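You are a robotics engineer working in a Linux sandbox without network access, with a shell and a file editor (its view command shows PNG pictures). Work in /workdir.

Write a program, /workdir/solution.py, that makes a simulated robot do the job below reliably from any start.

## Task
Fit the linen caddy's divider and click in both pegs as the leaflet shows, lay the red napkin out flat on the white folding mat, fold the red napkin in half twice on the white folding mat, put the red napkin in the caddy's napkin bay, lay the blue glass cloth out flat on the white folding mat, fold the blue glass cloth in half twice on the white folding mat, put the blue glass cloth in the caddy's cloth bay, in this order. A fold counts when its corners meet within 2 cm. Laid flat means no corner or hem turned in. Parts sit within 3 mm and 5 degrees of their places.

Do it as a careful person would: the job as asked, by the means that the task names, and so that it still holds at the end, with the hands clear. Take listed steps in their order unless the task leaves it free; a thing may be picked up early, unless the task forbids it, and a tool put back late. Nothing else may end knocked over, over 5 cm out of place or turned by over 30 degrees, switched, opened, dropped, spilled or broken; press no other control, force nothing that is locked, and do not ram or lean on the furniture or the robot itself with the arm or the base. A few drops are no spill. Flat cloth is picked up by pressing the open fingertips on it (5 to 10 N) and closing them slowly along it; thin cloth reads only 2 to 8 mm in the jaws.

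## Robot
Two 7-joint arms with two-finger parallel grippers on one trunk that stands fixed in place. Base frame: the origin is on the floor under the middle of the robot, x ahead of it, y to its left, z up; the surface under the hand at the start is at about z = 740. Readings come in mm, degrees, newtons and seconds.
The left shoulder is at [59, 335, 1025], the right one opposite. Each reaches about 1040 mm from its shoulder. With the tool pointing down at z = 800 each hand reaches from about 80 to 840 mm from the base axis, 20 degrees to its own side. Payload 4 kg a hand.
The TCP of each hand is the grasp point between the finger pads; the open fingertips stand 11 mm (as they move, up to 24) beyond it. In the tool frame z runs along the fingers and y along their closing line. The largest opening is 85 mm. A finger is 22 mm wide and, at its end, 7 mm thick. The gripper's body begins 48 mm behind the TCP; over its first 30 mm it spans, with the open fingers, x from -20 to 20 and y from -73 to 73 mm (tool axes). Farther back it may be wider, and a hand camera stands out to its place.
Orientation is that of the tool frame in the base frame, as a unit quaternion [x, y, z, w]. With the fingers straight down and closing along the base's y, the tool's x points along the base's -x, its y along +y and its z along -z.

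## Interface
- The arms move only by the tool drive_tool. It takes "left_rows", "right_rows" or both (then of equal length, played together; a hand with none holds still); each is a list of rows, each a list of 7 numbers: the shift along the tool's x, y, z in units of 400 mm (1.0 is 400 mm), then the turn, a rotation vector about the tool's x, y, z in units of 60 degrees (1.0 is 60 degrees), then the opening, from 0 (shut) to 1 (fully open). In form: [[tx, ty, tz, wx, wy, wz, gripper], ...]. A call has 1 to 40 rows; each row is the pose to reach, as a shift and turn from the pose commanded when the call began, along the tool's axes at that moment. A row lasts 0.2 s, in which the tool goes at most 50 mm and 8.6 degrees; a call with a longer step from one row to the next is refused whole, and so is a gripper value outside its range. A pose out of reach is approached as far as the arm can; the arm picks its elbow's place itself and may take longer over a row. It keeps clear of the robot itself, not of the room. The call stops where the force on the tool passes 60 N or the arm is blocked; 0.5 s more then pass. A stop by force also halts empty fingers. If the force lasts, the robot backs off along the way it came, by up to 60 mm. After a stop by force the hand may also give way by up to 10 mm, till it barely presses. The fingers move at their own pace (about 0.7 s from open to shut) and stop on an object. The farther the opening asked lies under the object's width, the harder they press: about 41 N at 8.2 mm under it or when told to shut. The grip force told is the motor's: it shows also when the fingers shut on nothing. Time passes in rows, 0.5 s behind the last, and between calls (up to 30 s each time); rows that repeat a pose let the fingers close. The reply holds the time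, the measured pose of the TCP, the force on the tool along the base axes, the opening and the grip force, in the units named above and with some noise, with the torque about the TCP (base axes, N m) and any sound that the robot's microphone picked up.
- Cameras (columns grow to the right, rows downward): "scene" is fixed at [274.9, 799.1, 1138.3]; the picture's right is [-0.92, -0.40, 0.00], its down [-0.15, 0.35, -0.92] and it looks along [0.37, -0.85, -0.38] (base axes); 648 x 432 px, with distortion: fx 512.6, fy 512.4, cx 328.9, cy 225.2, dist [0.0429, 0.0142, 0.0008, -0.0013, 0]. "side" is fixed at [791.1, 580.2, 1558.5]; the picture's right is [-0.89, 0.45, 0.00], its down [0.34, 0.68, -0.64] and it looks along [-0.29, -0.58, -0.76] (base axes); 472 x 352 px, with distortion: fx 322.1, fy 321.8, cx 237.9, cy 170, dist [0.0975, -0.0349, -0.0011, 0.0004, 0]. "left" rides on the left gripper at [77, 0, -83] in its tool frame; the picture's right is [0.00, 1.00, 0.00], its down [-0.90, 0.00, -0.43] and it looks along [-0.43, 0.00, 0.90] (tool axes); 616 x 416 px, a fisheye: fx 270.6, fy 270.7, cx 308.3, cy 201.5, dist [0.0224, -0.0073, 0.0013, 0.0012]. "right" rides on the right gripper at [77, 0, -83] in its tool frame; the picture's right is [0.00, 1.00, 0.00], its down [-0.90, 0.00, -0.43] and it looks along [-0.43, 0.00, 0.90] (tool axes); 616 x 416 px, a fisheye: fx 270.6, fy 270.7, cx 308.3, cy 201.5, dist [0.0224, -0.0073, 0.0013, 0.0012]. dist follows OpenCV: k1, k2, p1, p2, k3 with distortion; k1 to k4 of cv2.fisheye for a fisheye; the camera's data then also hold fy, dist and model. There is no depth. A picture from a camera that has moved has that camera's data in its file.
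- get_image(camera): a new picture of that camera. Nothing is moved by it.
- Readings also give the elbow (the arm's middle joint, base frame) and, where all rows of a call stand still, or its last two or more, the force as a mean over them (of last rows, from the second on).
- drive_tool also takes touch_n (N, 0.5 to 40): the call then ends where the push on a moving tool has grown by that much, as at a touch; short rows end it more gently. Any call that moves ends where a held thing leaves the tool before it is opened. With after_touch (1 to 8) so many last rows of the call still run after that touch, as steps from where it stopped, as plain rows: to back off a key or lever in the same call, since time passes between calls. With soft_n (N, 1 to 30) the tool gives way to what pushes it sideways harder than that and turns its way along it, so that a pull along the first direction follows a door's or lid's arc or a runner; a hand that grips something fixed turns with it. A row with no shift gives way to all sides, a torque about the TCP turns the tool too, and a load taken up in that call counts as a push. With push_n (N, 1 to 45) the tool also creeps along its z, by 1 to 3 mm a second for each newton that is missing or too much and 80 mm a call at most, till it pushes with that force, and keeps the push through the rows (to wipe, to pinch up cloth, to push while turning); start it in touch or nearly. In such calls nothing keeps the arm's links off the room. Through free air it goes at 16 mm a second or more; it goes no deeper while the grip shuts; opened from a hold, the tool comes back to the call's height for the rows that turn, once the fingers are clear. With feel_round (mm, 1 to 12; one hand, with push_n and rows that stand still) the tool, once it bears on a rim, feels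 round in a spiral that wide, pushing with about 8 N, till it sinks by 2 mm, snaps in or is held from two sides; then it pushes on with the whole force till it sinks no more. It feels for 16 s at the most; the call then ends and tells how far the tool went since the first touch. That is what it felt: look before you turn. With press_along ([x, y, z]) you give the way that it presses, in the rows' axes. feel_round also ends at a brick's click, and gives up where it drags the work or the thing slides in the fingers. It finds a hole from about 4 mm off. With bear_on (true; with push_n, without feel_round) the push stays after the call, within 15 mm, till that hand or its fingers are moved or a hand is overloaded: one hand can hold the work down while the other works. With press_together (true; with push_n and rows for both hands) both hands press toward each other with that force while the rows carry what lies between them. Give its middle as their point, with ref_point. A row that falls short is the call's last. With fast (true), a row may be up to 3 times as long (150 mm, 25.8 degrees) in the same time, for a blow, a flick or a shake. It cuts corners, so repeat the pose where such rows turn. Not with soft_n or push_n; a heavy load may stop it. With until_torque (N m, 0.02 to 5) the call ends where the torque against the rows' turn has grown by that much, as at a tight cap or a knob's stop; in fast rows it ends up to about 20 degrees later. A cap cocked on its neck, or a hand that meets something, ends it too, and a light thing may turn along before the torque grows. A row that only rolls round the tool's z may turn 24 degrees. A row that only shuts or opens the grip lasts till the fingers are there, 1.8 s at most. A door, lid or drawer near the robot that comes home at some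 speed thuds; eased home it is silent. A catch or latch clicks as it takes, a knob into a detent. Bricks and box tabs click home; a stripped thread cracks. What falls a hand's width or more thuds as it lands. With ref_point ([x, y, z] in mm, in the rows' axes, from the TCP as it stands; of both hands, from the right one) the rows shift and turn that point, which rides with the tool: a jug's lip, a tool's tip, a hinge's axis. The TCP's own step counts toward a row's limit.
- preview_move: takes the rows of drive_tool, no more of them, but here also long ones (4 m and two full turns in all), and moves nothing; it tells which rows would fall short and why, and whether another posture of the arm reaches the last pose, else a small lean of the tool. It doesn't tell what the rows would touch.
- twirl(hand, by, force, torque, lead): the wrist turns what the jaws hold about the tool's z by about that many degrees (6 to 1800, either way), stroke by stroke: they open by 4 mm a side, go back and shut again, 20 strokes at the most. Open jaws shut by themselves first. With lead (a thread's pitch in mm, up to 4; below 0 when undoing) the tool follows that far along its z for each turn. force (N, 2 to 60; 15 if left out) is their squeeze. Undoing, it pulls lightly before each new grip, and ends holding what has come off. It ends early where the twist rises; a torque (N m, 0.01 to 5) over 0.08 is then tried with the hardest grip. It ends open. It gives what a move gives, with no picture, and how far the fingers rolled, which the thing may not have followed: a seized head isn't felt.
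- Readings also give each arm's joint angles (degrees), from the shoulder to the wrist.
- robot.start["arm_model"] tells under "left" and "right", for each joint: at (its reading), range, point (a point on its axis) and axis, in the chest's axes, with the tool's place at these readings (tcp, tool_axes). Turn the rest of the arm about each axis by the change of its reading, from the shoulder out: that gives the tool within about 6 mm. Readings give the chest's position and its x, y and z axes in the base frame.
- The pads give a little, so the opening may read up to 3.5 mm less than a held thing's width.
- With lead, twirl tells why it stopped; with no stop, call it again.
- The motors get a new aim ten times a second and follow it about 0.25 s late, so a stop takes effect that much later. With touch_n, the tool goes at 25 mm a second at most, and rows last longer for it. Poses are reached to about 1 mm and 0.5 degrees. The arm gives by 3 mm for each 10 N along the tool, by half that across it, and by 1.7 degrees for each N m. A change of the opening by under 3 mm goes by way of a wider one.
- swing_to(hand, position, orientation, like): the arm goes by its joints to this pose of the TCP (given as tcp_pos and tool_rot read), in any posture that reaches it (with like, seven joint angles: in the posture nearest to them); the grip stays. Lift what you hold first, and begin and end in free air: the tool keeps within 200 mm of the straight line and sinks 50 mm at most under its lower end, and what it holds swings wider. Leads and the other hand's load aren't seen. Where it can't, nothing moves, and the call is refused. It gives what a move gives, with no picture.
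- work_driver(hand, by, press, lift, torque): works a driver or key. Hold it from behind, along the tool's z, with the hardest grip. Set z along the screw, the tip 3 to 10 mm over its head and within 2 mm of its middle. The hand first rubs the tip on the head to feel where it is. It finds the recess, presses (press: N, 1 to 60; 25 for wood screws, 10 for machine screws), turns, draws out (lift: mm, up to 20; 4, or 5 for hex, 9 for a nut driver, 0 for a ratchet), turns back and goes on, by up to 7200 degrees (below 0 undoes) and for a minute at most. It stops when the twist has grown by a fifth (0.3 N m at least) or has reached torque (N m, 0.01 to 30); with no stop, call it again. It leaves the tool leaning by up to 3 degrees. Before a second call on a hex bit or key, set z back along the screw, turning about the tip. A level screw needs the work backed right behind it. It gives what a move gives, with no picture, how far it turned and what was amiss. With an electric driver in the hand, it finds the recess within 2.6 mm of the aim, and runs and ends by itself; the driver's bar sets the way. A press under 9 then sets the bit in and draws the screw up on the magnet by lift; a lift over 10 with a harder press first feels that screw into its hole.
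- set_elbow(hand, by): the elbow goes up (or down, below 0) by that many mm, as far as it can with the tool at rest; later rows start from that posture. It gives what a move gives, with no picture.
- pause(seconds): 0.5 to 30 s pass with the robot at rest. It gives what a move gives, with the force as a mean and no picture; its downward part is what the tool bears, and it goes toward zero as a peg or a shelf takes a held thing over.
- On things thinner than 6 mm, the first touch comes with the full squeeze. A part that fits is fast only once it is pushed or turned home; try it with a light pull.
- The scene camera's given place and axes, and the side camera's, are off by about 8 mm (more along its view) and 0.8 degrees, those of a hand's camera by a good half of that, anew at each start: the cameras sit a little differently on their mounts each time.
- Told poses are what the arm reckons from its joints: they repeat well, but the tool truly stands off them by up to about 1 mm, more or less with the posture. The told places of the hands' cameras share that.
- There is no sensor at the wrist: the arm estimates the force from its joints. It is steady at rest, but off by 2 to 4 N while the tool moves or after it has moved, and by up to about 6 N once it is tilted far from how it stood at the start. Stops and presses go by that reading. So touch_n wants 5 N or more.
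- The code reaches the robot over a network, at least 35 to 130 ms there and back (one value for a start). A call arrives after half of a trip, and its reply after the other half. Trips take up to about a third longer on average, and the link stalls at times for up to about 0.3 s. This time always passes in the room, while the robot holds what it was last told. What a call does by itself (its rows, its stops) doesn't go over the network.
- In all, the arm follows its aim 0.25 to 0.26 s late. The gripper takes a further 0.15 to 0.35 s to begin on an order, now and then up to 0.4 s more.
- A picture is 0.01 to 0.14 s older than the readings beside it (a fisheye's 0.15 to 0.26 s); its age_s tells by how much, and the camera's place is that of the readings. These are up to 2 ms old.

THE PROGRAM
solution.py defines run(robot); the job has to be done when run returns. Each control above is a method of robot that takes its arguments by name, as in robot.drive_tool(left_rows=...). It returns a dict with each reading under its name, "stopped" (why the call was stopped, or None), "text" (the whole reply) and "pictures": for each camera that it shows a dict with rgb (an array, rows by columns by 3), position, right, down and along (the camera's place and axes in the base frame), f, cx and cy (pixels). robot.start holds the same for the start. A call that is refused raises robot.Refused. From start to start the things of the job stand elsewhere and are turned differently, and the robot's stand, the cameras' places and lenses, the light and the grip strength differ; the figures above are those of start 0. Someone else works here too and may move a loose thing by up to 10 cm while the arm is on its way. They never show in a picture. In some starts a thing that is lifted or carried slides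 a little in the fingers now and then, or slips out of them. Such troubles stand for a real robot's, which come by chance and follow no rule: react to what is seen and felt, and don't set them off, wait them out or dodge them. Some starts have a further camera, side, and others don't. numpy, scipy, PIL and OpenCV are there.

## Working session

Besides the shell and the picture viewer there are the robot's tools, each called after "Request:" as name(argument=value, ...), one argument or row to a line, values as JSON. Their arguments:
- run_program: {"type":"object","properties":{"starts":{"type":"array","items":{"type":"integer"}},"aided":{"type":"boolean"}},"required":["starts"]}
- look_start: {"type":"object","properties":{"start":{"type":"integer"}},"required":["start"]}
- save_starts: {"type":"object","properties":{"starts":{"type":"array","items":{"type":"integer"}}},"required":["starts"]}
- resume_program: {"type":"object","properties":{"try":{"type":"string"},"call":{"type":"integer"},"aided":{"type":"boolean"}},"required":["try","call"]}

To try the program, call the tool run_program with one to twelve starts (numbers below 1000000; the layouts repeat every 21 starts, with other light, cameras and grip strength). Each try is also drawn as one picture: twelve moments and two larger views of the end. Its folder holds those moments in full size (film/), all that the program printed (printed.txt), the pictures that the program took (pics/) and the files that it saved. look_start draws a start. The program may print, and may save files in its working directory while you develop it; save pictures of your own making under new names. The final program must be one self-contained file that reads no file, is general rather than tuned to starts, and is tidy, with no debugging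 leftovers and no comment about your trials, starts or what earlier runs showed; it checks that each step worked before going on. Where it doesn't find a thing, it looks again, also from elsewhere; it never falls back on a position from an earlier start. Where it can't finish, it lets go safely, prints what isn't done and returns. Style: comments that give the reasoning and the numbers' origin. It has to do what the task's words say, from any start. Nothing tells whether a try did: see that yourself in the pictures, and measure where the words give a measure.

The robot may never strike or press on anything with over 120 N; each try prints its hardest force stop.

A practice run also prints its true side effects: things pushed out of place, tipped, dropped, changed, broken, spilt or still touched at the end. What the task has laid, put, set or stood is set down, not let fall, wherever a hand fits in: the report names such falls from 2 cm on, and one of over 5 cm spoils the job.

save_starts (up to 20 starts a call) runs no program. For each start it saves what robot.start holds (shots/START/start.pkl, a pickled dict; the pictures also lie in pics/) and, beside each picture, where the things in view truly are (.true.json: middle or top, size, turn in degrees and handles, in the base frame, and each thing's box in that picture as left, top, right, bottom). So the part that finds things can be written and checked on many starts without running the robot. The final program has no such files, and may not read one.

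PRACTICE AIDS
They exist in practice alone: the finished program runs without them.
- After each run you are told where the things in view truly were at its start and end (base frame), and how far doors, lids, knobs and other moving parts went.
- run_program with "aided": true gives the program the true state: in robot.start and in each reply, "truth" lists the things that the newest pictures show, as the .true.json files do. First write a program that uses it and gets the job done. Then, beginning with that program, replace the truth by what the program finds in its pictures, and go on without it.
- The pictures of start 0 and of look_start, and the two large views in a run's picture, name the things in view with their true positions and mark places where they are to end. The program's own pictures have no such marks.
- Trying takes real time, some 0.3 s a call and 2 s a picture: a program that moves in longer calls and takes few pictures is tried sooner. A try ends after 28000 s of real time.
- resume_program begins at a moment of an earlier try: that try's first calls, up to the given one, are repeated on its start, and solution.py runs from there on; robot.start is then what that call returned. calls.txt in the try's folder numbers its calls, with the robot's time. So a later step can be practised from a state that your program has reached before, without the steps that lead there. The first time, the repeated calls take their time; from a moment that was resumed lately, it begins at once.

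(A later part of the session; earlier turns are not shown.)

```bash
cd /workdir; cat src/30_eyes.py src/50_bench.py src/70_outline.py
```

```text
# ---------------------------------------------------------------- pictures

TABLE = 740.0  # height of the work surface, as the robot's description gives it


def camera_axes(cam):
    return np.array([cam['right'], cam['down'], cam['along']], float).T


def remounted(cam, error):
    """A picture's camera after a shift (mm) and a turn (degrees) in its own axes."""
    axes = camera_axes(cam)
    turned = axes @ Rotation.from_rotvec(np.radians(error[3:])).as_matrix()
    return dict(cam, position=cam['position'] + axes @ error[:3],
                right=turned[:, 0], down=turned[:, 1], along=turned[:, 2])


def free_pixels(cam, place, axes, opening):
    """The pixels of a hand's picture that lie inside the lens circle and show no gripper."""
    rows, columns = np.indices(cam['rgb'].shape[:2])
    free = (np.hypot(columns - cam['cx'], rows - cam['cy']) < 1.08 * cam['f']).astype(np.uint8)
    # Cross-sections (half width, inner y, outer y, z) of a finger and of the body, 2 mm too large.
    gap, tip = opening / 2, 26 - 13 * (opening / Robot.FULL) ** 3
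    pad = [(13, gap - 2, gap + 10, tip), (14, gap - 2, gap + 12, tip - 40)]
    links = [(19, gap - 4, gap + 24, tip - 40), (20, 0, 48 + gap / 2, -62)]
    body = [(39, 0, 48, -62), (42, 0, 76, -85)]
    for side in (1, -1):
        for part in (pad, links, body):
            ends = np.array([[(x, side * y, z) for x in (-half, half) for y in np.linspace(inner, outer, 5)]
                             for half, inner, outer, z in part])
            points = np.concatenate([ends[0] + (ends[1] - ends[0]) * s for s in np.linspace(0, 1, 5)])
            cv2.fillConvexPoly(free, cv2.convexHull(project(cam, points @ axes.T + place).astype(np.int32)), 0)
    return free


class TopView:
    """A picture redrawn as seen from straight above, true to scale on the level z."""

    def __init__(self, cam, centre, half, z, scale=1.0):
        self.cam, self.scale, self.z = cam, scale, z
        self.origin = np.array(centre[:2], float) - half
        steps = np.arange(0, 2 * half, scale)
        self.grid = np.stack(np.meshgrid(self.origin[0] + steps, self.origin[1] + steps, [z], indexing='ij'), -1)[:, :, 0]
        pixels = project(cam, self.grid).astype(np.float32)
        self.rgb = cv2.remap(cam['rgb'], pixels, None, cv2.INTER_LINEAR)
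        self.seen = cv2.remap(cam['free'], pixels, None, cv2.INTER_NEAREST) > 0

    def points(self, cells):
        """Base-frame points of cells given as OpenCV gives them (column, row)."""
        flat = self.origin + np.asarray(cells, float)[..., ::-1] * self.scale
        return np.concatenate([flat, np.full_like(flat[..., :1], self.z)], -1)

    def sample(self, values, points):
        cells = (np.asarray(points, float)[..., :2] - self.origin) / self.scale
        return ndimage.map_coordinates(values.astype(np.float32), np.moveaxis(cells, -1, 0), order=1, mode='nearest')


def mount_error(pictures, centre):
    """How a hand camera sits off its told place, from pictures of one scene out of several poses.

    The rays to a feature from two poses must meet."""
    sift, found = cv2.SIFT_create(contrastThreshold=0.012), []
    for cam in pictures:
        view = TopView(cam, centre, 450, TABLE + 10, 1.2)
        marks, looks = sift.detectAndCompute(cv2.cvtColor(view.rgb, cv2.COLOR_RGB2GRAY),
                                             ndimage.binary_erosion(view.seen, iterations=8).astype(np.uint8))
        if len(marks) > 1:
            found.append((cam, view.points([mark.pt for mark in marks]), looks))
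    pairs = []
    for (one, here, looks), (other, there, others) in itertools.combinations(found, 2):
        # Things on the table are under 60 mm high, so a true match is never far off in the top view.
        nearby = (np.linalg.norm(here[:, None] - there, axis=2) < 45).astype(np.uint8)
        matches = [m[0] for m in cv2.BFMatcher().knnMatch(looks, others, k=2, mask=nearby)
                   if len(m) == 2 and m[0].distance < min(0.75 * m[1].distance, 250)]
        if matches:
            pairs.append((one, project(one, here[[m.queryIdx for m in matches]]),
                          other, project(other, there[[m.trainIdx for m in matches]])))

    def misses(error):
        """By how many pixels each pair of rays fails to meet."""
        out = [np.zeros(0)]
        for one, here, other, there in pairs:
            one, other = remounted(one, error), remounted(other, error)
            a, b, base = rays(one, here), rays(other, there), unit(other['position'] - one['position'])
            out.append(one['f'] * np.cross(a, b) @ base / np.sqrt((np.cross(base, a) ** 2 + np.cross(base, b) ** 2).sum(1)))
        return np.concatenate(out)

    usual = np.array([4, 4, 7, 0.4, 0.4, 0.4])  # the description's figures for a hand camera
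    error = np.zeros(6)
    for limit in (10, 4, 2, 1.2):
        good = np.abs(misses(error)) < limit
        error = optimize.least_squares(lambda e: np.r_[misses(e)[good] / 0.4, e / usual], error, loss='soft_l1').x
    return error


def shaded(cam, tint):
    """Add maps that run from 0 to 1 for the colours of the job; they are NaN where nothing is seen.

    They rest on colour ratios, which shadows leave alone. Against the mat's white, log(r/g) and
    log(b/g) are about (0.17, -0.25) for wood, (0.8, 0) for the red things and (-0.4, 0.4) for the
    blue ones; the divider is neutral and half as bright as the mat."""
    rgb = cv2.GaussianBlur(cam['rgb'].astype(np.float32), (0, 0), 0.7) / tint + 6
    r, b = np.log(rgb[..., 0] / rgb[..., 1]), np.log(rgb[..., 2] / rgb[..., 1])
    light = rgb.max(2)
    neutral = np.clip(1.3 - np.hypot(r, b) / 0.2, 0, 1)
    sample = (cam['free'] > 0) & (neutral > 0.8) & (cam['rgb'].max(2) < 245)
    light /= max(np.percentile(light[sample], 80) if sample.any() else 0, np.median(light[cam['free'] > 0]))
    maps = {'red': (r + np.minimum(b, 0)) / 0.45, 'blue': np.minimum(2 * b, b - r) / 0.45, 'light': light / 2,
            'white': np.minimum(neutral, (light - 0.3) / 0.25),
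            'grey': np.minimum(neutral, np.minimum((0.75 - light) / 0.2, (light - 0.1) / 0.1))}
    return dict(cam, **{name: np.where(cam['free'] > 0, np.clip(values, 0, 1), np.nan).astype(np.float32)
                        for name, values in maps.items()})


def shown(cam, name, points):
    """One of the maps of shaded() at points of the base frame."""
    return ndimage.map_coordinates(cam[name], np.moveaxis(project(cam, points)[..., ::-1], -1, 0), order=1, cval=np.nan)


class Eyes:
    """The hand cameras, corrected for how they sit on their mounts and for their colour casts."""

    def __init__(self, bot):
        self.bot = bot
        self.error = {h: np.zeros(6) for h in HANDS}
        self.tint = {h: np.ones(3, np.float32) for h in HANDS}
        self.album = {h: [self.noted(h, bot.state['pictures'][h])] if h in bot.state['pictures'] else [] for h in HANDS}

    def noted(self, hand, cam):
        cam = {key: np.array(value) if isinstance(value, list) else value for key, value in cam.items()}
        return dict(cam, hand=hand, gripper=(self.bot.place(hand), self.bot.axes(hand), self.bot.opening(hand)))

    def masked(self, cam):
        return dict(cam, free=free_pixels(remounted(cam, self.error[cam['hand']]), *cam['gripper']))

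    def corrected(self, cam):
        return shaded(remounted(self.masked(cam), self.error[cam['hand']]), self.tint[cam['hand']])

    def learn_mount(self, hand, centre):
        self.error[hand] = mount_error([self.masked(cam) for cam in self.album[hand]], centre)
        print('mount', hand, self.error[hand].round(2))  #DEV

    def learn_tint(self, hand, mat):
        """The mat is white, so its colour in the pictures is the camera's cast."""
        points = mat + grid(np.arange(-120, 121, 12), np.arange(-120, 121, 12), 0)
        colours = []
        for cam in map(self.corrected, self.album[hand]):
            columns, rows = project(cam, points[shown(cam, 'white', points) > 0.3]).astype(int).T
            colours.append(cam['rgb'][rows, columns])
        colours = np.concatenate(colours)
        if len(colours) > 50:
            tint = np.median(colours / colours.mean(1, keepdims=True), 0)
            self.tint[hand] = tint.astype(np.float32)

    def look(self, hand, learn=None):
        """A new picture. With `learn` (the place looked at) it also serves to refine the mount."""
        cam = self.noted(hand, self.bot.picture(hand))
        if learn is not None and len(self.album[hand]) < 8:
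            self.album[hand].append(cam)
            self.learn_mount(hand, learn)
        return self.corrected(cam)

    def view(self, hand, target, height, yaws=None, back=0.0, learn=False):
        """Go where the target can be seen, and look. Two rows of rest outlast the picture's age."""
        self.bot.travel({hand: self.bot.viewing(hand, target, height, yaws, back)}, rest=2)
        return self.look(hand, target if learn else None)


# ---------------------------------------------------------------- the workplace

class Bench:
    """The robot, its cameras and what is known of the table."""

    def __init__(self, robot):
        self.bot = Robot(robot)
        self.eyes = Eyes(self.bot)
        self.mat = None  # the middle of its top
        self.mat_axes = None
        self.caddy = None
        self.pegged = []  # the colours of the pegs that are in
        self.holder = []  # as obstacles
        self.overview = []

    def survey(self):
        """Look over the table from three sides with each hand: it shows the things and calibrates the cameras."""
        bot, eyes = self.bot, self.eyes
        posts = {'left': np.array([480.0, 200, 1010]), 'right': np.array([480.0, -230, 1010])}
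        for hand in HANDS:
            # The arms may start wound up; a swing brings each into the elbow-up posture.
            if not bot.swing(hand, posts[hand], tool(0, 15)):
                bot.travel({hand: (posts[hand], tool(0, 15), None)})
        bot.go({h: [(None, None, 0)] for h in HANDS}, rest=3)
        bot.empty = {h: bot.opening(h) for h in HANDS}
        print('empty', bot.empty)  #DEV
        for yaw, lean in ((80, 40), (-80, 40), (0, 15)):
            bot.go({h: [(posts[h], tool(yaw, lean), bot.FULL)] for h in HANDS}, rest=2)
            for hand in HANDS:
                eyes.album[hand].append(eyes.noted(hand, bot.picture(hand)))
        for hand in HANDS:
            eyes.learn_mount(hand, posts[hand])
        taken = eyes.album['left'][-3:] + eyes.album['right'][-3:]
        mat = find_mat([eyes.corrected(cam) for cam in taken[1:4] + taken[5:]])
        if mat is None:
            raise Setback('the mat is not to be seen')
        self.mat, self.mat_axes = mat[:3], turn(UP, mat[3])
        for hand in HANDS:
            eyes.learn_tint(hand, self.mat)
        self.overview = [eyes.corrected(cam) for cam in taken]
        self.caddy = find_caddy(self.overview, self.mat + [0, 200, 0], 450)
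        if self.caddy is None:
            self.search_caddy()

    def alone(self, hand):
        """Park the other hand."""
        other = HANDS[hand == 'left']
        if np.linalg.norm(self.bot.place(other) - self.bot.parked(other)[0]) > 20:
            self.bot.travel({other: self.bot.parked(other)})

    def search_caddy(self):
        self.alone('left')
        for along, aside in ((0, 380), (200, 380), (-120, 380), (0, 200)):
            target = self.mat + [along, aside, 0]
            self.caddy = find_caddy([self.eyes.view('left', target, 330)], target, 350, self.pegged)
            if self.caddy:
                return
        raise Setback("the caddy's sockets are not to be seen")

    def measure_caddy(self):
        """Look straight down on the sockets. Returns the picture."""
        for _ in range(2):
            target = (self.caddy.socket('red') + self.caddy.socket('blue')) / 2
            cam = self.eyes.view('left', target, 220, yaws=bearing(self.caddy.x) + np.array([90, -90]), learn=True)
            found = find_caddy([cam], target, 250, self.pegged)
            if found:
                self.caddy = found
                return cam
            self.search_caddy()
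        raise Setback("the caddy's sockets are not to be seen")

    def obstacles(self):
        return self.caddy.obstacles() + self.holder

    def on_mat(self, x, y, z=MAT_TOP):
        return at(self.mat + self.mat_axes @ [x, y, 0], z)

    def floor(self, point):
        """The height of what a thing at this place lies on."""
        if np.all(np.abs(self.caddy.local(point)[:2]) < [194, 97]):
            return CADDY_FLOOR
        return MAT_TOP if np.all(np.abs((point - self.mat) @ self.mat_axes)[:2] < MAT_HALF) else TABLE


# ---------------------------------------------------------------- seeing cloth

CLOTH_SIDES = {'red': np.array([290.0, 290.0]), 'blue': np.array([263.0, 303.0])}  # measured lying flat

Vertex = collections.namedtuple('Vertex', 'index point inward angle')


class Outline:
    """A cloth's outline from above: points 2 mm apart, counter-clockwise."""

    def __init__(self, rim, whole):
        self.whole = whole
        flat = rim[:, :2].astype(np.float32)
        if cv2.contourArea(flat, oriented=True) < 0:
            rim = rim[::-1]
        run = np.r_[0, np.cumsum(length(np.diff(rim, axis=0, append=rim[:1])))]
        self.rim = np.stack([np.interp(np.arange(0, run[-1], 2), run[:-1], values, period=run[-1]) for values in rim.T], -1)
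        self.area = cv2.contourArea(flat)
        box = cv2.boxPoints(cv2.minAreaRect(flat))
        self.box = np.insert(box if cv2.contourArea(box, oriented=True) > 0 else box[::-1], 2, rim[0, 2], axis=1).astype(float)
        self.middle = self.box.mean(0)

    def vertices(self):
        """The convex bends of the outline, judged over 24 mm each way."""
        before, after = (np.roll(self.rim, shift, 0) - self.rim for shift in (12, -12))
        angles = np.where(np.cross(after, before)[:, 2] > 0, angle(before, after), 180)
        return [Vertex(k, self.rim[k], unit(unit(before[k]) + unit(after[k])), angles[k])
                for k in np.flatnonzero((angles == ndimage.minimum_filter1d(angles, 21, mode='wrap')) & (angles < 150))]

    def stretch(self, first, last):
        return np.roll(self.rim, -first, 0)[:(last - first) % len(self.rim) + 1]

    def waviness(self, first, last):
        """How far the outline between two of its points strays from the straight line."""
        part = self.stretch(first, last)
        return length(np.cross(part - part[0], unit(part[-1] - part[0]))).max()

    def corners(self):
        """The four corners of a flat cloth, and how far short of each it ends.

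        A corner is where its two hems would meet. Hems bow by 10 mm, so each is followed only near
        the corner, yet beyond the 25 mm that a pinched tip spoils."""
        def meeting(one, other):
            lines = []
            for part in (one, other):
                dx, dy, x, y = cv2.fitLine(part[:, :2].astype(np.float32), cv2.DIST_HUBER, 2, 0.01, 0.01).ravel()
                lines.append((dy, -dx, dx * y - dy * x))
            meet = np.cross(*lines)
            return at(meet / (meet[2] + 1e-9), self.box[0, 2])

        found = []
        for corner in self.box:
            rim = np.roll(self.rim, -int(length(self.rim - corner).argmin()), 0)
            point = meeting(rim[14:48], rim[-48:-14])
            found.append(point if length(point - corner) < 45 and angle(rim[40] - rim[14], rim[-40] - rim[-14]) < 115 else corner)
        return np.array(found), np.array([length(self.rim - corner).min() for corner in found])

    def nearest(self, point):
        return int(length(self.rim - point).argmin())


def outline_in(cam, colour, centre, allowed, z=MAT_TOP + 2):
    """The largest patch of a colour where `allowed` holds, or None if it is too small for a cloth."""
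    view = TopView(cam, centre, 330, z)
    patch = ((np.nan_to_num(shown(cam, colour, view.grid)) > 0.5) & allowed(view.grid)).astype(np.uint8)
    # The glass cloth's white stripes are 6 mm wide.
    patch = cv2.morphologyEx(patch, cv2.MORPH_CLOSE, cv2.getStructuringElement(cv2.MORPH_ELLIPSE, (13, 13)))
    patch = cv2.morphologyEx(patch, cv2.MORPH_OPEN, np.ones((3, 3)))
    rim = max(cv2.findContours(patch, cv2.RETR_EXTERNAL, cv2.CHAIN_APPROX_NONE)[0], key=cv2.contourArea, default=None)
    if rim is None or cv2.contourArea(rim) < 4000:
        return None
    columns, rows = rim[:, 0].T
    whole = ndimage.binary_erosion(view.seen, iterations=4)[rows, columns].all()
    return Outline(ndimage.gaussian_filter1d(view.points(rim[:, 0]), 1.5, axis=0, mode='wrap'), whole)


def see_cloth(bench, colour, around):
    """The cloth's outline from straight above. It is sought around a point first, then all over the table."""
    bot = bench.bot

    def on_table(points):
        # The floor tiles, which are red too, show beyond the table's edge, 25 mm before the mat.
        x, y, _ = np.moveaxis((points - bench.mat) @ bench.mat_axes, -1, 0)
        return (x > -MAT_HALF[0] - 22) & (x < 330) & (bench.caddy.local(points)[..., 1] < 95)

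    for target in [around] + [bench.on_mat(x, y) for x, y in ((0, -350), (0, 0), (30, 290), (50, -620))]:
        for _ in range(3):
            hand = 'right' if target[1] < 130 else 'left'
            other = HANDS[hand == 'left']
            bot.travel({hand: bot.viewing(hand, target, 410), other: bot.parked(other)}, rest=2)
            cam = bench.eyes.look(hand)
            outline = outline_in(cam, colour, target, on_table)
            sketch(bench, colour, cam, outline, target)  #DEV
            if outline is None:
                break
            if outline.whole and length((outline.middle - target)[:2]) < 130:
                return outline
            target = outline.middle
        else:
            return outline
    raise Setback('the %s cloth is not to be seen' % colour)
```

```bash
cd /workdir; cat src/75_hands.py; cat dev/devhead.py
```

```text
# ---------------------------------------------------------------- handling cloth

# A point of a hand's course. `tips` are places for the fingertips' lowest point, all with the same
# tool axes. The fingers close along `way`. `pitch` puts the wrist ahead along the way and `roll` to
# the left of it; each degree that reach takes from the pitch costs `firm`.
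Station = collections.namedtuple('Station', 'tips way pitch firm opening roll', defaults=(0, 0))
# A pinch: the outer finger lands `outside` an edge, and the inner one `width` mm farther `inward`.
Grip = collections.namedtuple('Grip', 'edge inward width outside')

CORNER = (42, 4)  # width and outside that stand 15 mm of a corner up between the pads
WIPE = 38.0
LEANS = np.arange(-44, 45, 4.0)


def anchor(grip):
    """Where the fingers meet: at an edge the inner finger stays put, elsewhere both close alike."""
    return grip.edge + (grip.width - grip.outside if grip.outside > 0 else grip.width / 2) * grip.inward


def pinch_station(bench, grip):
    """An outer finger that lands beside the cloth is 2 mm the lower one, so that it scrapes under every layer."""
    middle = grip.edge + (grip.width / 2 - grip.outside) * grip.inward
    return Station([at(middle, bench.floor(middle))], grip.inward, -3 * (grip.outside > 0), 4, grip.width)


def release_station(tips, way, pitch=15, wipe=WIPE):
    """Pinched cloth stands upright in the jaws; pitched ahead, it falls forward when they open."""
    return Station([tips, tips + wipe * way], way, pitch, 0.6, 16)


def hand_options(bench, hand, course, facing, liked):
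    """For each lean about the closing line: its cost and the poses along a course."""
    arm, every = bench.bot.arm[hand], np.arange(len(LEANS))
    total, chosen, wound = 0.1 * np.abs(LEANS - liked) + 0.012 * (LEANS - liked) ** 2, [], None
    for tips, way, pitch, firm, opening, roll in course:
        # Only in free air may the hand roll otherwise than wished.
        changes, rolls = grid(np.arange(-60, 61, 5) if firm < 1 else np.arange(-4, 5, 2),
                              roll + np.arange(-45, 46, 15) if firm < 0.3 else [roll]).T
        axes = turn(np.cross(UP, way), pitch + changes) @ tool(bearing(way) + 90 * facing, LEANS[:, None] - facing * rolls)
        offsets = -TIP * axes[..., 2] + (np.abs(axes[..., 2, :2]) @ [11, opening / 2 + 4])[..., None] * UP
        cost = firm * np.abs(changes) + 0.12 * np.abs(rolls - roll)
        for point in tips:
            cost = cost + np.interp(arm.slack(point + offsets, axes), (-300, 6, 60), (900, 1, 0))
            if point[2] < CADDY_FLOOR + 70:
                cost = cost + 8 * np.maximum(4 - clearance(point + offsets, axes, opening, bench.obstacles()), 0)
        # The last joint can't pass from one of its ends to the other.
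        last_joint = arm.wrist(tips[0] + offsets, axes)[3]
        if wound is not None:
            cost = cost + np.maximum(np.abs(last_joint - wound[:, None]) - 100, 0)
        best = every, cost.argmin(1)
        total, wound = total + cost[best], last_joint[best]
        chosen.append([(tips[0] + offset, rot, None) for offset, rot in zip(offsets[best], axes[best])])
    return list(zip(total, zip(*chosen)))


def plan(bench, courses, facings=None, leans=None):
    """The cheapest poses along one or two hands' courses that keep the arms apart, and their cost.

    A facing is 1 for the camera left of the way and -1 for right. Each hand keeps one lean
    throughout, since a change would twist the cloth in the jaws."""
    options = [sorted((option for facing in ((1, -1) if facings is None else facings[hand])
                       for option in hand_options(bench, hand, course, facing, leans[hand] if leans else 0)),
                      key=lambda option: option[0])[:20] for hand, course in courses.items()]
    for choice in sorted(itertools.product(*options), key=lambda choice: sum(cost for cost, _ in choice)):
        poses = {hand: list(option[1]) for hand, option in zip(courses, choice)}
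        if len(poses) == 1 or all(bench.bot.gap(*pair) > 28 for pair in zip(poses['left'], poses['right'])):
            return sum(cost for cost, _ in choice), poses
    return np.inf, None


def lean_of(axes):
    return np.degrees(np.arcsin(axes[2, 0]))


def facing_of(axes, way):
    return 1 if np.cross(way, axes[:, 0])[2] > 0 else -1


def facing_away(grips):
    """Facings that keep two hands' cameras on their outer sides."""
    middle = np.mean([anchor(grip) for grip in grips.values()], 0)
    return {h: (1 if np.cross(grip.inward, anchor(grip) - middle)[2] > 0 else -1,) for h, grip in grips.items()}


def holding(bot, hand):
    """A layer of cloth adds 1.5 mm or more to what empty jaws read."""
    return bot.asked[hand] == 0 and bot.opening(hand) > bot.empty[hand] + 1.0


def hover(bench, grips, poses):
    """Go above the first poses of the courses, and tell whether the robot finds all of them in reach."""
    bot = bench.bot
    for hand in set(HANDS) - set(grips):
        bench.alone(HANDS[hand == 'left'])
    bot.travel({h: (poses[h][0][0] + 35 * UP, poses[h][0][1], grip.width) for h, grip in grips.items()}, rest=2)
    joints(bench, 'hover')  #DEV
    return bot.reaches(poses)


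def first_in_reach(bench, options):
    """Hover for the cheapest of (cost, grips, poses, ...) that the robot can carry out, and return it."""
    for option in sorted(options, key=lambda option: option[0])[:4]:
        if option[0] < 150 and hover(bench, *option[1:3]):
            return option
    raise Setback('the arms would not reach')


def pinch(bench, grips, poses, tries=1):
    """Press the open fingertips down and close them slowly. At an edge, the outer finger does the sweeping."""
    bot = bench.bot
    for attempt in range(tries):
        # A miss has pushed the edge in, so the next try is wider on that side.
        widths = {h: grip.width + 14 * attempt for h, grip in grips.items()}
        sweeps = {h: (grip.outside > 0) * grip.inward for h, grip in grips.items()}
        bot.go({h: [(poses[h][0][0] + 7 * attempt * sweeps[h] + rise * UP, poses[h][0][1], widths[h]) for rise in (16, 16, 5)]
                for h in grips}, step=30, rest=1)
        # A row that only shuts would last till the fingers are there, hence the 0.3 mm to and fro.
        shares = np.r_[0, 0, np.linspace(0, 1, 12), 1]
        bot.drive({h: [(bot.place(h) + 0.42 * widths[h] * share * sweeps[h] + 0.3 * (k % 2) * grip.inward,
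                        bot.axes(h), widths[h] * (1 - share)) for k, share in enumerate(shares)]
                   for h, grip in grips.items()}, push_n=7)
        print('  pinched', {h[0]: (bot.opening(h), round(lean_of(bot.axes(h))), round(bot.force(h)[2].item())) for h in grips}, bot.state['stopped'], in_jaws(bench, grips))  #DEV
        grips = {h: grip for h, grip in grips.items() if not holding(bot, h)}
        if not grips:
            return
        bot.go({h: [(bot.place(h) + 4 * UP, None, None)] for h in grips})
        release(bench, {h: -grip.inward for h, grip in grips.items()})
    raise Setback('the fingers missed the cloth')


def room_ahead(bench, place, axes, opening, way, wanted):
    """How much of a wanted way a hand can go before it comes within 3 mm of the caddy or the holder."""
    steps = np.arange(0, wanted + 1, 2.0)
    blocked = clearance(place + steps[:, None] * way, axes, opening, bench.obstacles()) < 3
    return steps[max(blocked.argmax() - 1, 0)] if blocked.any() else wanted


def release(bench, ways, wipe=WIPE):
    """Open while moving on, so that the rear finger stays behind the cloth and then strokes it down."""
    bot = bench.bot
    starts = {h: bot.place(h) for h in ways}
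    room = {h: room_ahead(bench, starts[h], bot.axes(h), 16, way, wipe) for h, way in ways.items()}
    bot.drive({h: [(starts[h] + min(ahead, room[h]) * way, bot.axes(h), 16) for ahead in (0, 2, 4, 6, 8, 8)] for h, way in ways.items()})
    bot.go({h: [(starts[h] + room[h] * way + rise * UP, None, None) for rise in (0, 30)] for h, way in ways.items()}, step=12)


def stroke(bench, strokes):
    """Sweep shut fingertips along just over the cloth; they turn down what stands up or is turned in on top.

    `strokes` gives each hand's start and end for the fingertips' lowest point."""
    bot, ways = bench.bot, {}
    for hand, (start, end) in strokes.items():
        axes, way = bot.axes(hand), unit(end - start)
        place = start - TIP * axes[:, 2] + np.abs(axes[2, :2]) @ [11, 7] * UP
        last = place + room_ahead(bench, place, axes, 0, way, length(end - start)) * way
        ways[hand] = [(point, None, 0) for point in (place + 30 * UP, place + 20 * UP, place, last, last + 30 * UP)]
    bot.go({h: way[:3] for h, way in ways.items()}, step=25, rest=1)
    bot.go({h: way[3:] for h, way in ways.items()}, step=12)


def stroke_once(bench, start, end):
    """A stroke by whichever hand is better placed."""
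    course = [Station([start, end], unit(end - start), 0, 0.5)]
    _, poses = min((plan(bench, {hand: course}) for hand in HANDS), key=lambda option: option[0])
    (hand, ((place, axes, _),)), = poses.items()
    bench.bot.travel({hand: (place + 30 * UP, axes, 0), HANDS[hand == 'left']: bench.bot.parked(HANDS[hand == 'left'])})
    stroke(bench, {hand: (start, end)})


def drag(bench, hand):
    """Let the cloth hang from one hand and lay it out toward the right, so that a corner trails on the mat."""
    bot = bench.bot
    start, end = bench.on_mat(10, 135), bench.on_mat(-30, -215)
    way = unit(end - start)
    # The longest hang is the diagonal, 420 mm.
    course = [Station([start + (end - start) * share + rise * UP], way, 10, 0.1)
              for share, rise in ((0, 420), (0.05, 330), (0.45, 150), (0.86, 45))]
    poses = plan(bench, {hand: course + [release_station(end + 6 * UP, way, 25)]}, leans={hand: 0})[1][hand]
    bot.travel({hand: poses[0]}, rest=2, level=1020)
    bot.go({hand: poses[1:]}, step=35)
    head = bot.tips(hand)
    release(bench, {hand: way})
    return head, way


def put_down(bench):
    """After a setback: lay down whatever cloth is still held, and lift the hands clear."""
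    bot = bench.bot
    high = [h for h in HANDS if holding(bot, h) and bot.tips(h)[2] > CADDY_RIM][-1:]
    free = [h for h in HANDS if h not in high]
    bot.go({h: [(None, None, max(bot.asked[h], 30))] * 2 for h in free})
    bot.travel({h: bot.parked(h) for h in free})
    for hand in high:
        drag(bench, hand)

# ---- dev helpers
import time, os, sys, json, pickle
np.set_printoptions(precision=1, suppress=True, linewidth=200)
def show(b,h,tag=''):
    s=b.state; print(tag,h,'t',s['time_s'],'p',s[h+'_tcp_pos'],'F',s[h+'_contact_force'],'o',s[h+'_opening'],'gf',s[h+'_grasp_force'],'q',np.round(s[h+'_joint angles']).astype(int).tolist(), ('STOP '+s['stopped'][:90]) if s['stopped'] else '')
def truth(b,name):
    for t in b.state.get('truth',[]):
        if t['name']==name: return t
def T(b,N,tag=''):
    t=truth(b,N); print(tag,'t=%.1f'%b.state['time_s'],t and (np.array(t['own_corners']).astype(int).tolist(),t['lies_open'],t['top_z']))
def loadpic(f):
    c={k:(np.array(v) if isinstance(v,list) else v) for k,v in json.load(open(f.replace('.png','.json'))).items()}
    c['rgb']=cv2.imread(f)[...,::-1].copy(); return c
def ortho(c,x0,x1,y0,y1,z,res=1.0):
    xs=np.arange(x1,x0,-res); ys=np.arange(y1,y0,-res); X,Y=np.meshgrid(xs,ys,indexing='ij')
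    uv=project(c,np.stack([X,Y,np.full_like(X,z)],-1)).astype(np.float32)
    return cv2.remap(c['rgb'],uv[...,0],uv[...,1],cv2.INTER_CUBIC)
_logf=None
def log(*a):
    global _logf
    if _logf is None: _logf=open('log.txt','w')
    _logf.write(' '.join(str(x) for x in a)+'\n'); _logf.flush()
_print=print
print=log
def tool_of(c):
    F=camera_axes(c); M=np.array([[0,1,0],[-.9,0,-.43],[-.43,0,.9]]).T; M/=np.linalg.norm(M,axis=0); R=F@np.linalg.inv(M); return c['position']-R@[77,0,-83],R
def loadhand(f,err=None,g=85):
    c=loadpic(f); p,R=tool_of(c)
    if err is not None: c=remounted(c,err)
    c['free']=free_pixels(c,p,R,g); return c
_mounts={}
def tool_at(c,s,h):
    if (s,h) not in _mounts:
        st=pickle.load(open('/workdir/shots/%d/start.pkl'%s,'rb')); c0=st['pictures'][h]; R=Rotation.from_quat(st[h+'_tool_rot']).as_matrix()
        _mounts[s,h]=(R.T@(np.array(c0['position'])-st[h+'_tcp_pos']),R.T@camera_axes(c0),st[h+'_opening'])
    t,M,g=_mounts[s,h]; R=Rotation.from_matrix(camera_axes(c)@np.linalg.inv(M)).as_matrix(); return c['position']-R@t,R,g
def probe(bench,what,tag=''):
    b=bench.bot
    if 'truth' not in b.state: return
    n={'red':'red marker peg','blue':'blue marker peg','divider':'caddy divider'}[what]
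    b.picture('scene'); t=truth(b,n); c=truth(b,'linen caddy')
    print('   TRUTH',tag,what,t and (t['centre'],t['yaw'],t['tilt']),'caddy',c and (c['centre'][:2],c['yaw']))
def log(*a,end='\n'):
    global _logf
    if _logf is None: _logf=open('log.txt','w')
    _logf.write(' '.join(str(x) for x in a)+end); _logf.flush()
print=log
_NAMES={'red':'red napkin','blue':'blue glass cloth'}
_n=[0]; _last={}
def cloth_truth(bench):
    t=truth(bench.bot,_NAMES[bench.colour]) if 'truth' in bench.bot.state else None
    return t
def spreads(c):
    d=lambda i,j:int(np.linalg.norm(c[i]-c[j]))
    return [d(0,1),d(1,2),d(2,3),d(3,0),d(0,2),d(1,3)]
def cloth_probe(bench,tag):
    t=cloth_truth(bench)
    if t:
        c=np.array(t['own_corners']); print('  TRUTH',tag,'t=%.0f'%bench.bot.state['time_s'],(c-at(bench.mat,742)).astype(int).tolist(),'open',t['lies_open'],'top',int(t['top_z'])-742,'d',spreads(c))
def sketch(bench,colour,cam,outline,target):
    _n[0]+=1; bench.colour=colour
    v=TopView(cam,target,260,744,1.0); im=np.ascontiguousarray(v.rgb[::-1,::-1,::-1])
    px=lambda p:(int(round(519-(p[1]-v.origin[1]))),int(round(519-(p[0]-v.origin[0]))))
    t=cloth_truth(bench)
    if outline is not None:
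        for p in outline.rim[::3]: cv2.circle(im,px(p),0,(0,255,0),-1)
    if t:
        for k,p in enumerate(t['own_corners']): cv2.circle(im,px(p),4,(0,255,255),1); cv2.putText(im,'%d:%d'%(k,p[2]-742),(px(p)[0]+5,px(p)[1]),0,0.5,(0,0,0),1)
    cv2.putText(im,'%d t%.0f %s'%(_n[0],bench.bot.state['time_s'],t and t['lies_open']),(5,25),0,0.8,(255,0,255),2)
    _last.update(im=im,px=px,name='look%02d.jpg'%_n[0]); cv2.imwrite(_last['name'],im)
    pickle.dump(dict(colour=colour,rim=outline and outline.rim,truth=t,mat=bench.mat,cam={k:x for k,x in cam.items() if k not in ('red','blue','white','grey','light')},tint=bench.eyes.tint[cam['hand']],target=target),open('look%02d.pkl'%_n[0],'wb'))
    print('LOOK',_n[0],colour,outline and 'area %.2f box %s whole %s'%(outline.area/CLOTH_SIDES[colour].prod(),length(outline.box-np.roll(outline.box,1,0))[:2],outline.whole)); cloth_probe(bench,'')
def mark(bench,tag,grips,odds):
    t=cloth_truth(bench); near=[]
    for g in grips:
        cv2.arrowedLine(_last['im'],_last['px'](g.edge-g.outside*g.inward),_last['px'](g.edge+(g.width-g.outside)*g.inward),(255,0,255),2)
        if t: d=length((np.array(t['own_corners'])-g.edge)[:,:2]); near.append((int(d.argmin()),int(d.min())))
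    cv2.putText(_last['im'],tag,(5,510),0,0.7,(255,0,255),2); cv2.imwrite(_last['name'],_last['im'])
    print(' MOVE',tag,np.round(odds,2).tolist(),near)
def checkpoint(bench,tag):
    api=bench.bot.api; ov=bench.overview; al=bench.eyes.album; st=bench.bot.state
    bench.bot.api=None; bench.overview=[]; bench.eyes.album={h:[None]*8 for h in HANDS}; bench.bot.state={k:v for k,v in st.items() if k!='pictures'}
    d={k:v for k,v in bench.__dict__.items() if k not in ('bot','eyes','caddy')}
    pickle.dump(dict(empty=bench.bot.empty,bench=d,caddy=bench.caddy.__dict__,error=bench.eyes.error,tint=bench.eyes.tint,arm_model=st['arm_model']),open('bench.pkl','wb'))
    bench.bot.api=api; bench.overview=ov; bench.eyes.album=al; bench.bot.state=st
    print('CHECKPOINT',tag,'t',st['time_s'],'real %.0f'%(time.time()-_t0),'cpu %.0f'%time.process_time())
_t0=time.time()
def restored(robot,folder):
    d=pickle.load(open('/workdir/runs/%s/bench.pkl'%folder,'rb')); robot.start.setdefault('arm_model',d['arm_model']); robot.start.setdefault('pictures',{})
    bench=Bench(robot); bench.__dict__.update(d['bench']); bench.caddy=Caddy.__new__(Caddy); bench.caddy.__dict__.update(d['caddy'])
    bench.bot.empty=d.get('empty',bench.bot.empty); bench.eyes.error,bench.eyes.tint=d['error'],d['tint']; bench.eyes.album={h:[None]*8 for h in HANDS}
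    return bench
def own(bench): return np.array(cloth_truth(bench)['own_corners'])
def joints(bench,tag=''): print('   q',tag,{h[0]:np.round(bench.bot.state[h+'_joint angles']).astype(int).tolist() for h in HANDS})
def in_jaws(bench,hands):
    t=cloth_truth(bench); out=''
    if t:
        for h in hands:
            d=(np.array(t['own_corners'])-bench.bot.tips(h))@bench.bot.axes(h); k=int(length(d).argmin())
            out+=' %s:c%d%s'%(h[0],k,(d[k]*[1,1,-1]).round().astype(int).tolist())
    return out
def START():
    import re
    m=re.search(r'start(\d+)',os.getcwd()); return int(m.group(1)) if m else -1
P=dict(from_corner=30,short=3,drop=10,pitch=20,stroke=10,stow='side')
def report(bench,tag,outline):
    t=cloth_truth(bench); c,g=outline.corners(); out='%s t=%.0f sides %s'%(tag,bench.bot.state['time_s'],length(c-np.roll(c,1,0)).round().astype(int).tolist())
    if t:
        T=np.array(t['own_corners']); D=length((T[:,None]-T)[...,:2]); Z=(T[:,2]-742).astype(int).tolist()
        if tag=='ONCE':
            pr=min(([(0,1),(3,2)],[(0,3),(1,2)]),key=lambda pr:sum(D[p] for p in pr)); out+=' ERR %s'%[(p,(T[p[1]]-T[p[0]]).round().astype(int).tolist()) for p in pr]
        else: out+=' SPREAD xy %.0f 3d %.0f %s'%(D.max(),length(T[:,None]-T).max(),(T-T.mean(0))[:,:2].round().astype(int).tolist())
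        out+=' z %s top %d'%(Z,t['top_z']-742)
    if tag=='STOWED': L=bench.caddy.local(outline.rim)-bench.caddy.local(bench.caddy.bay(bench.colour)); out+=' in bay %s %s'%(L.min(0)[:2].round(),L.max(0)[:2].round())
    print(out); checkpoint(bench,tag)
```

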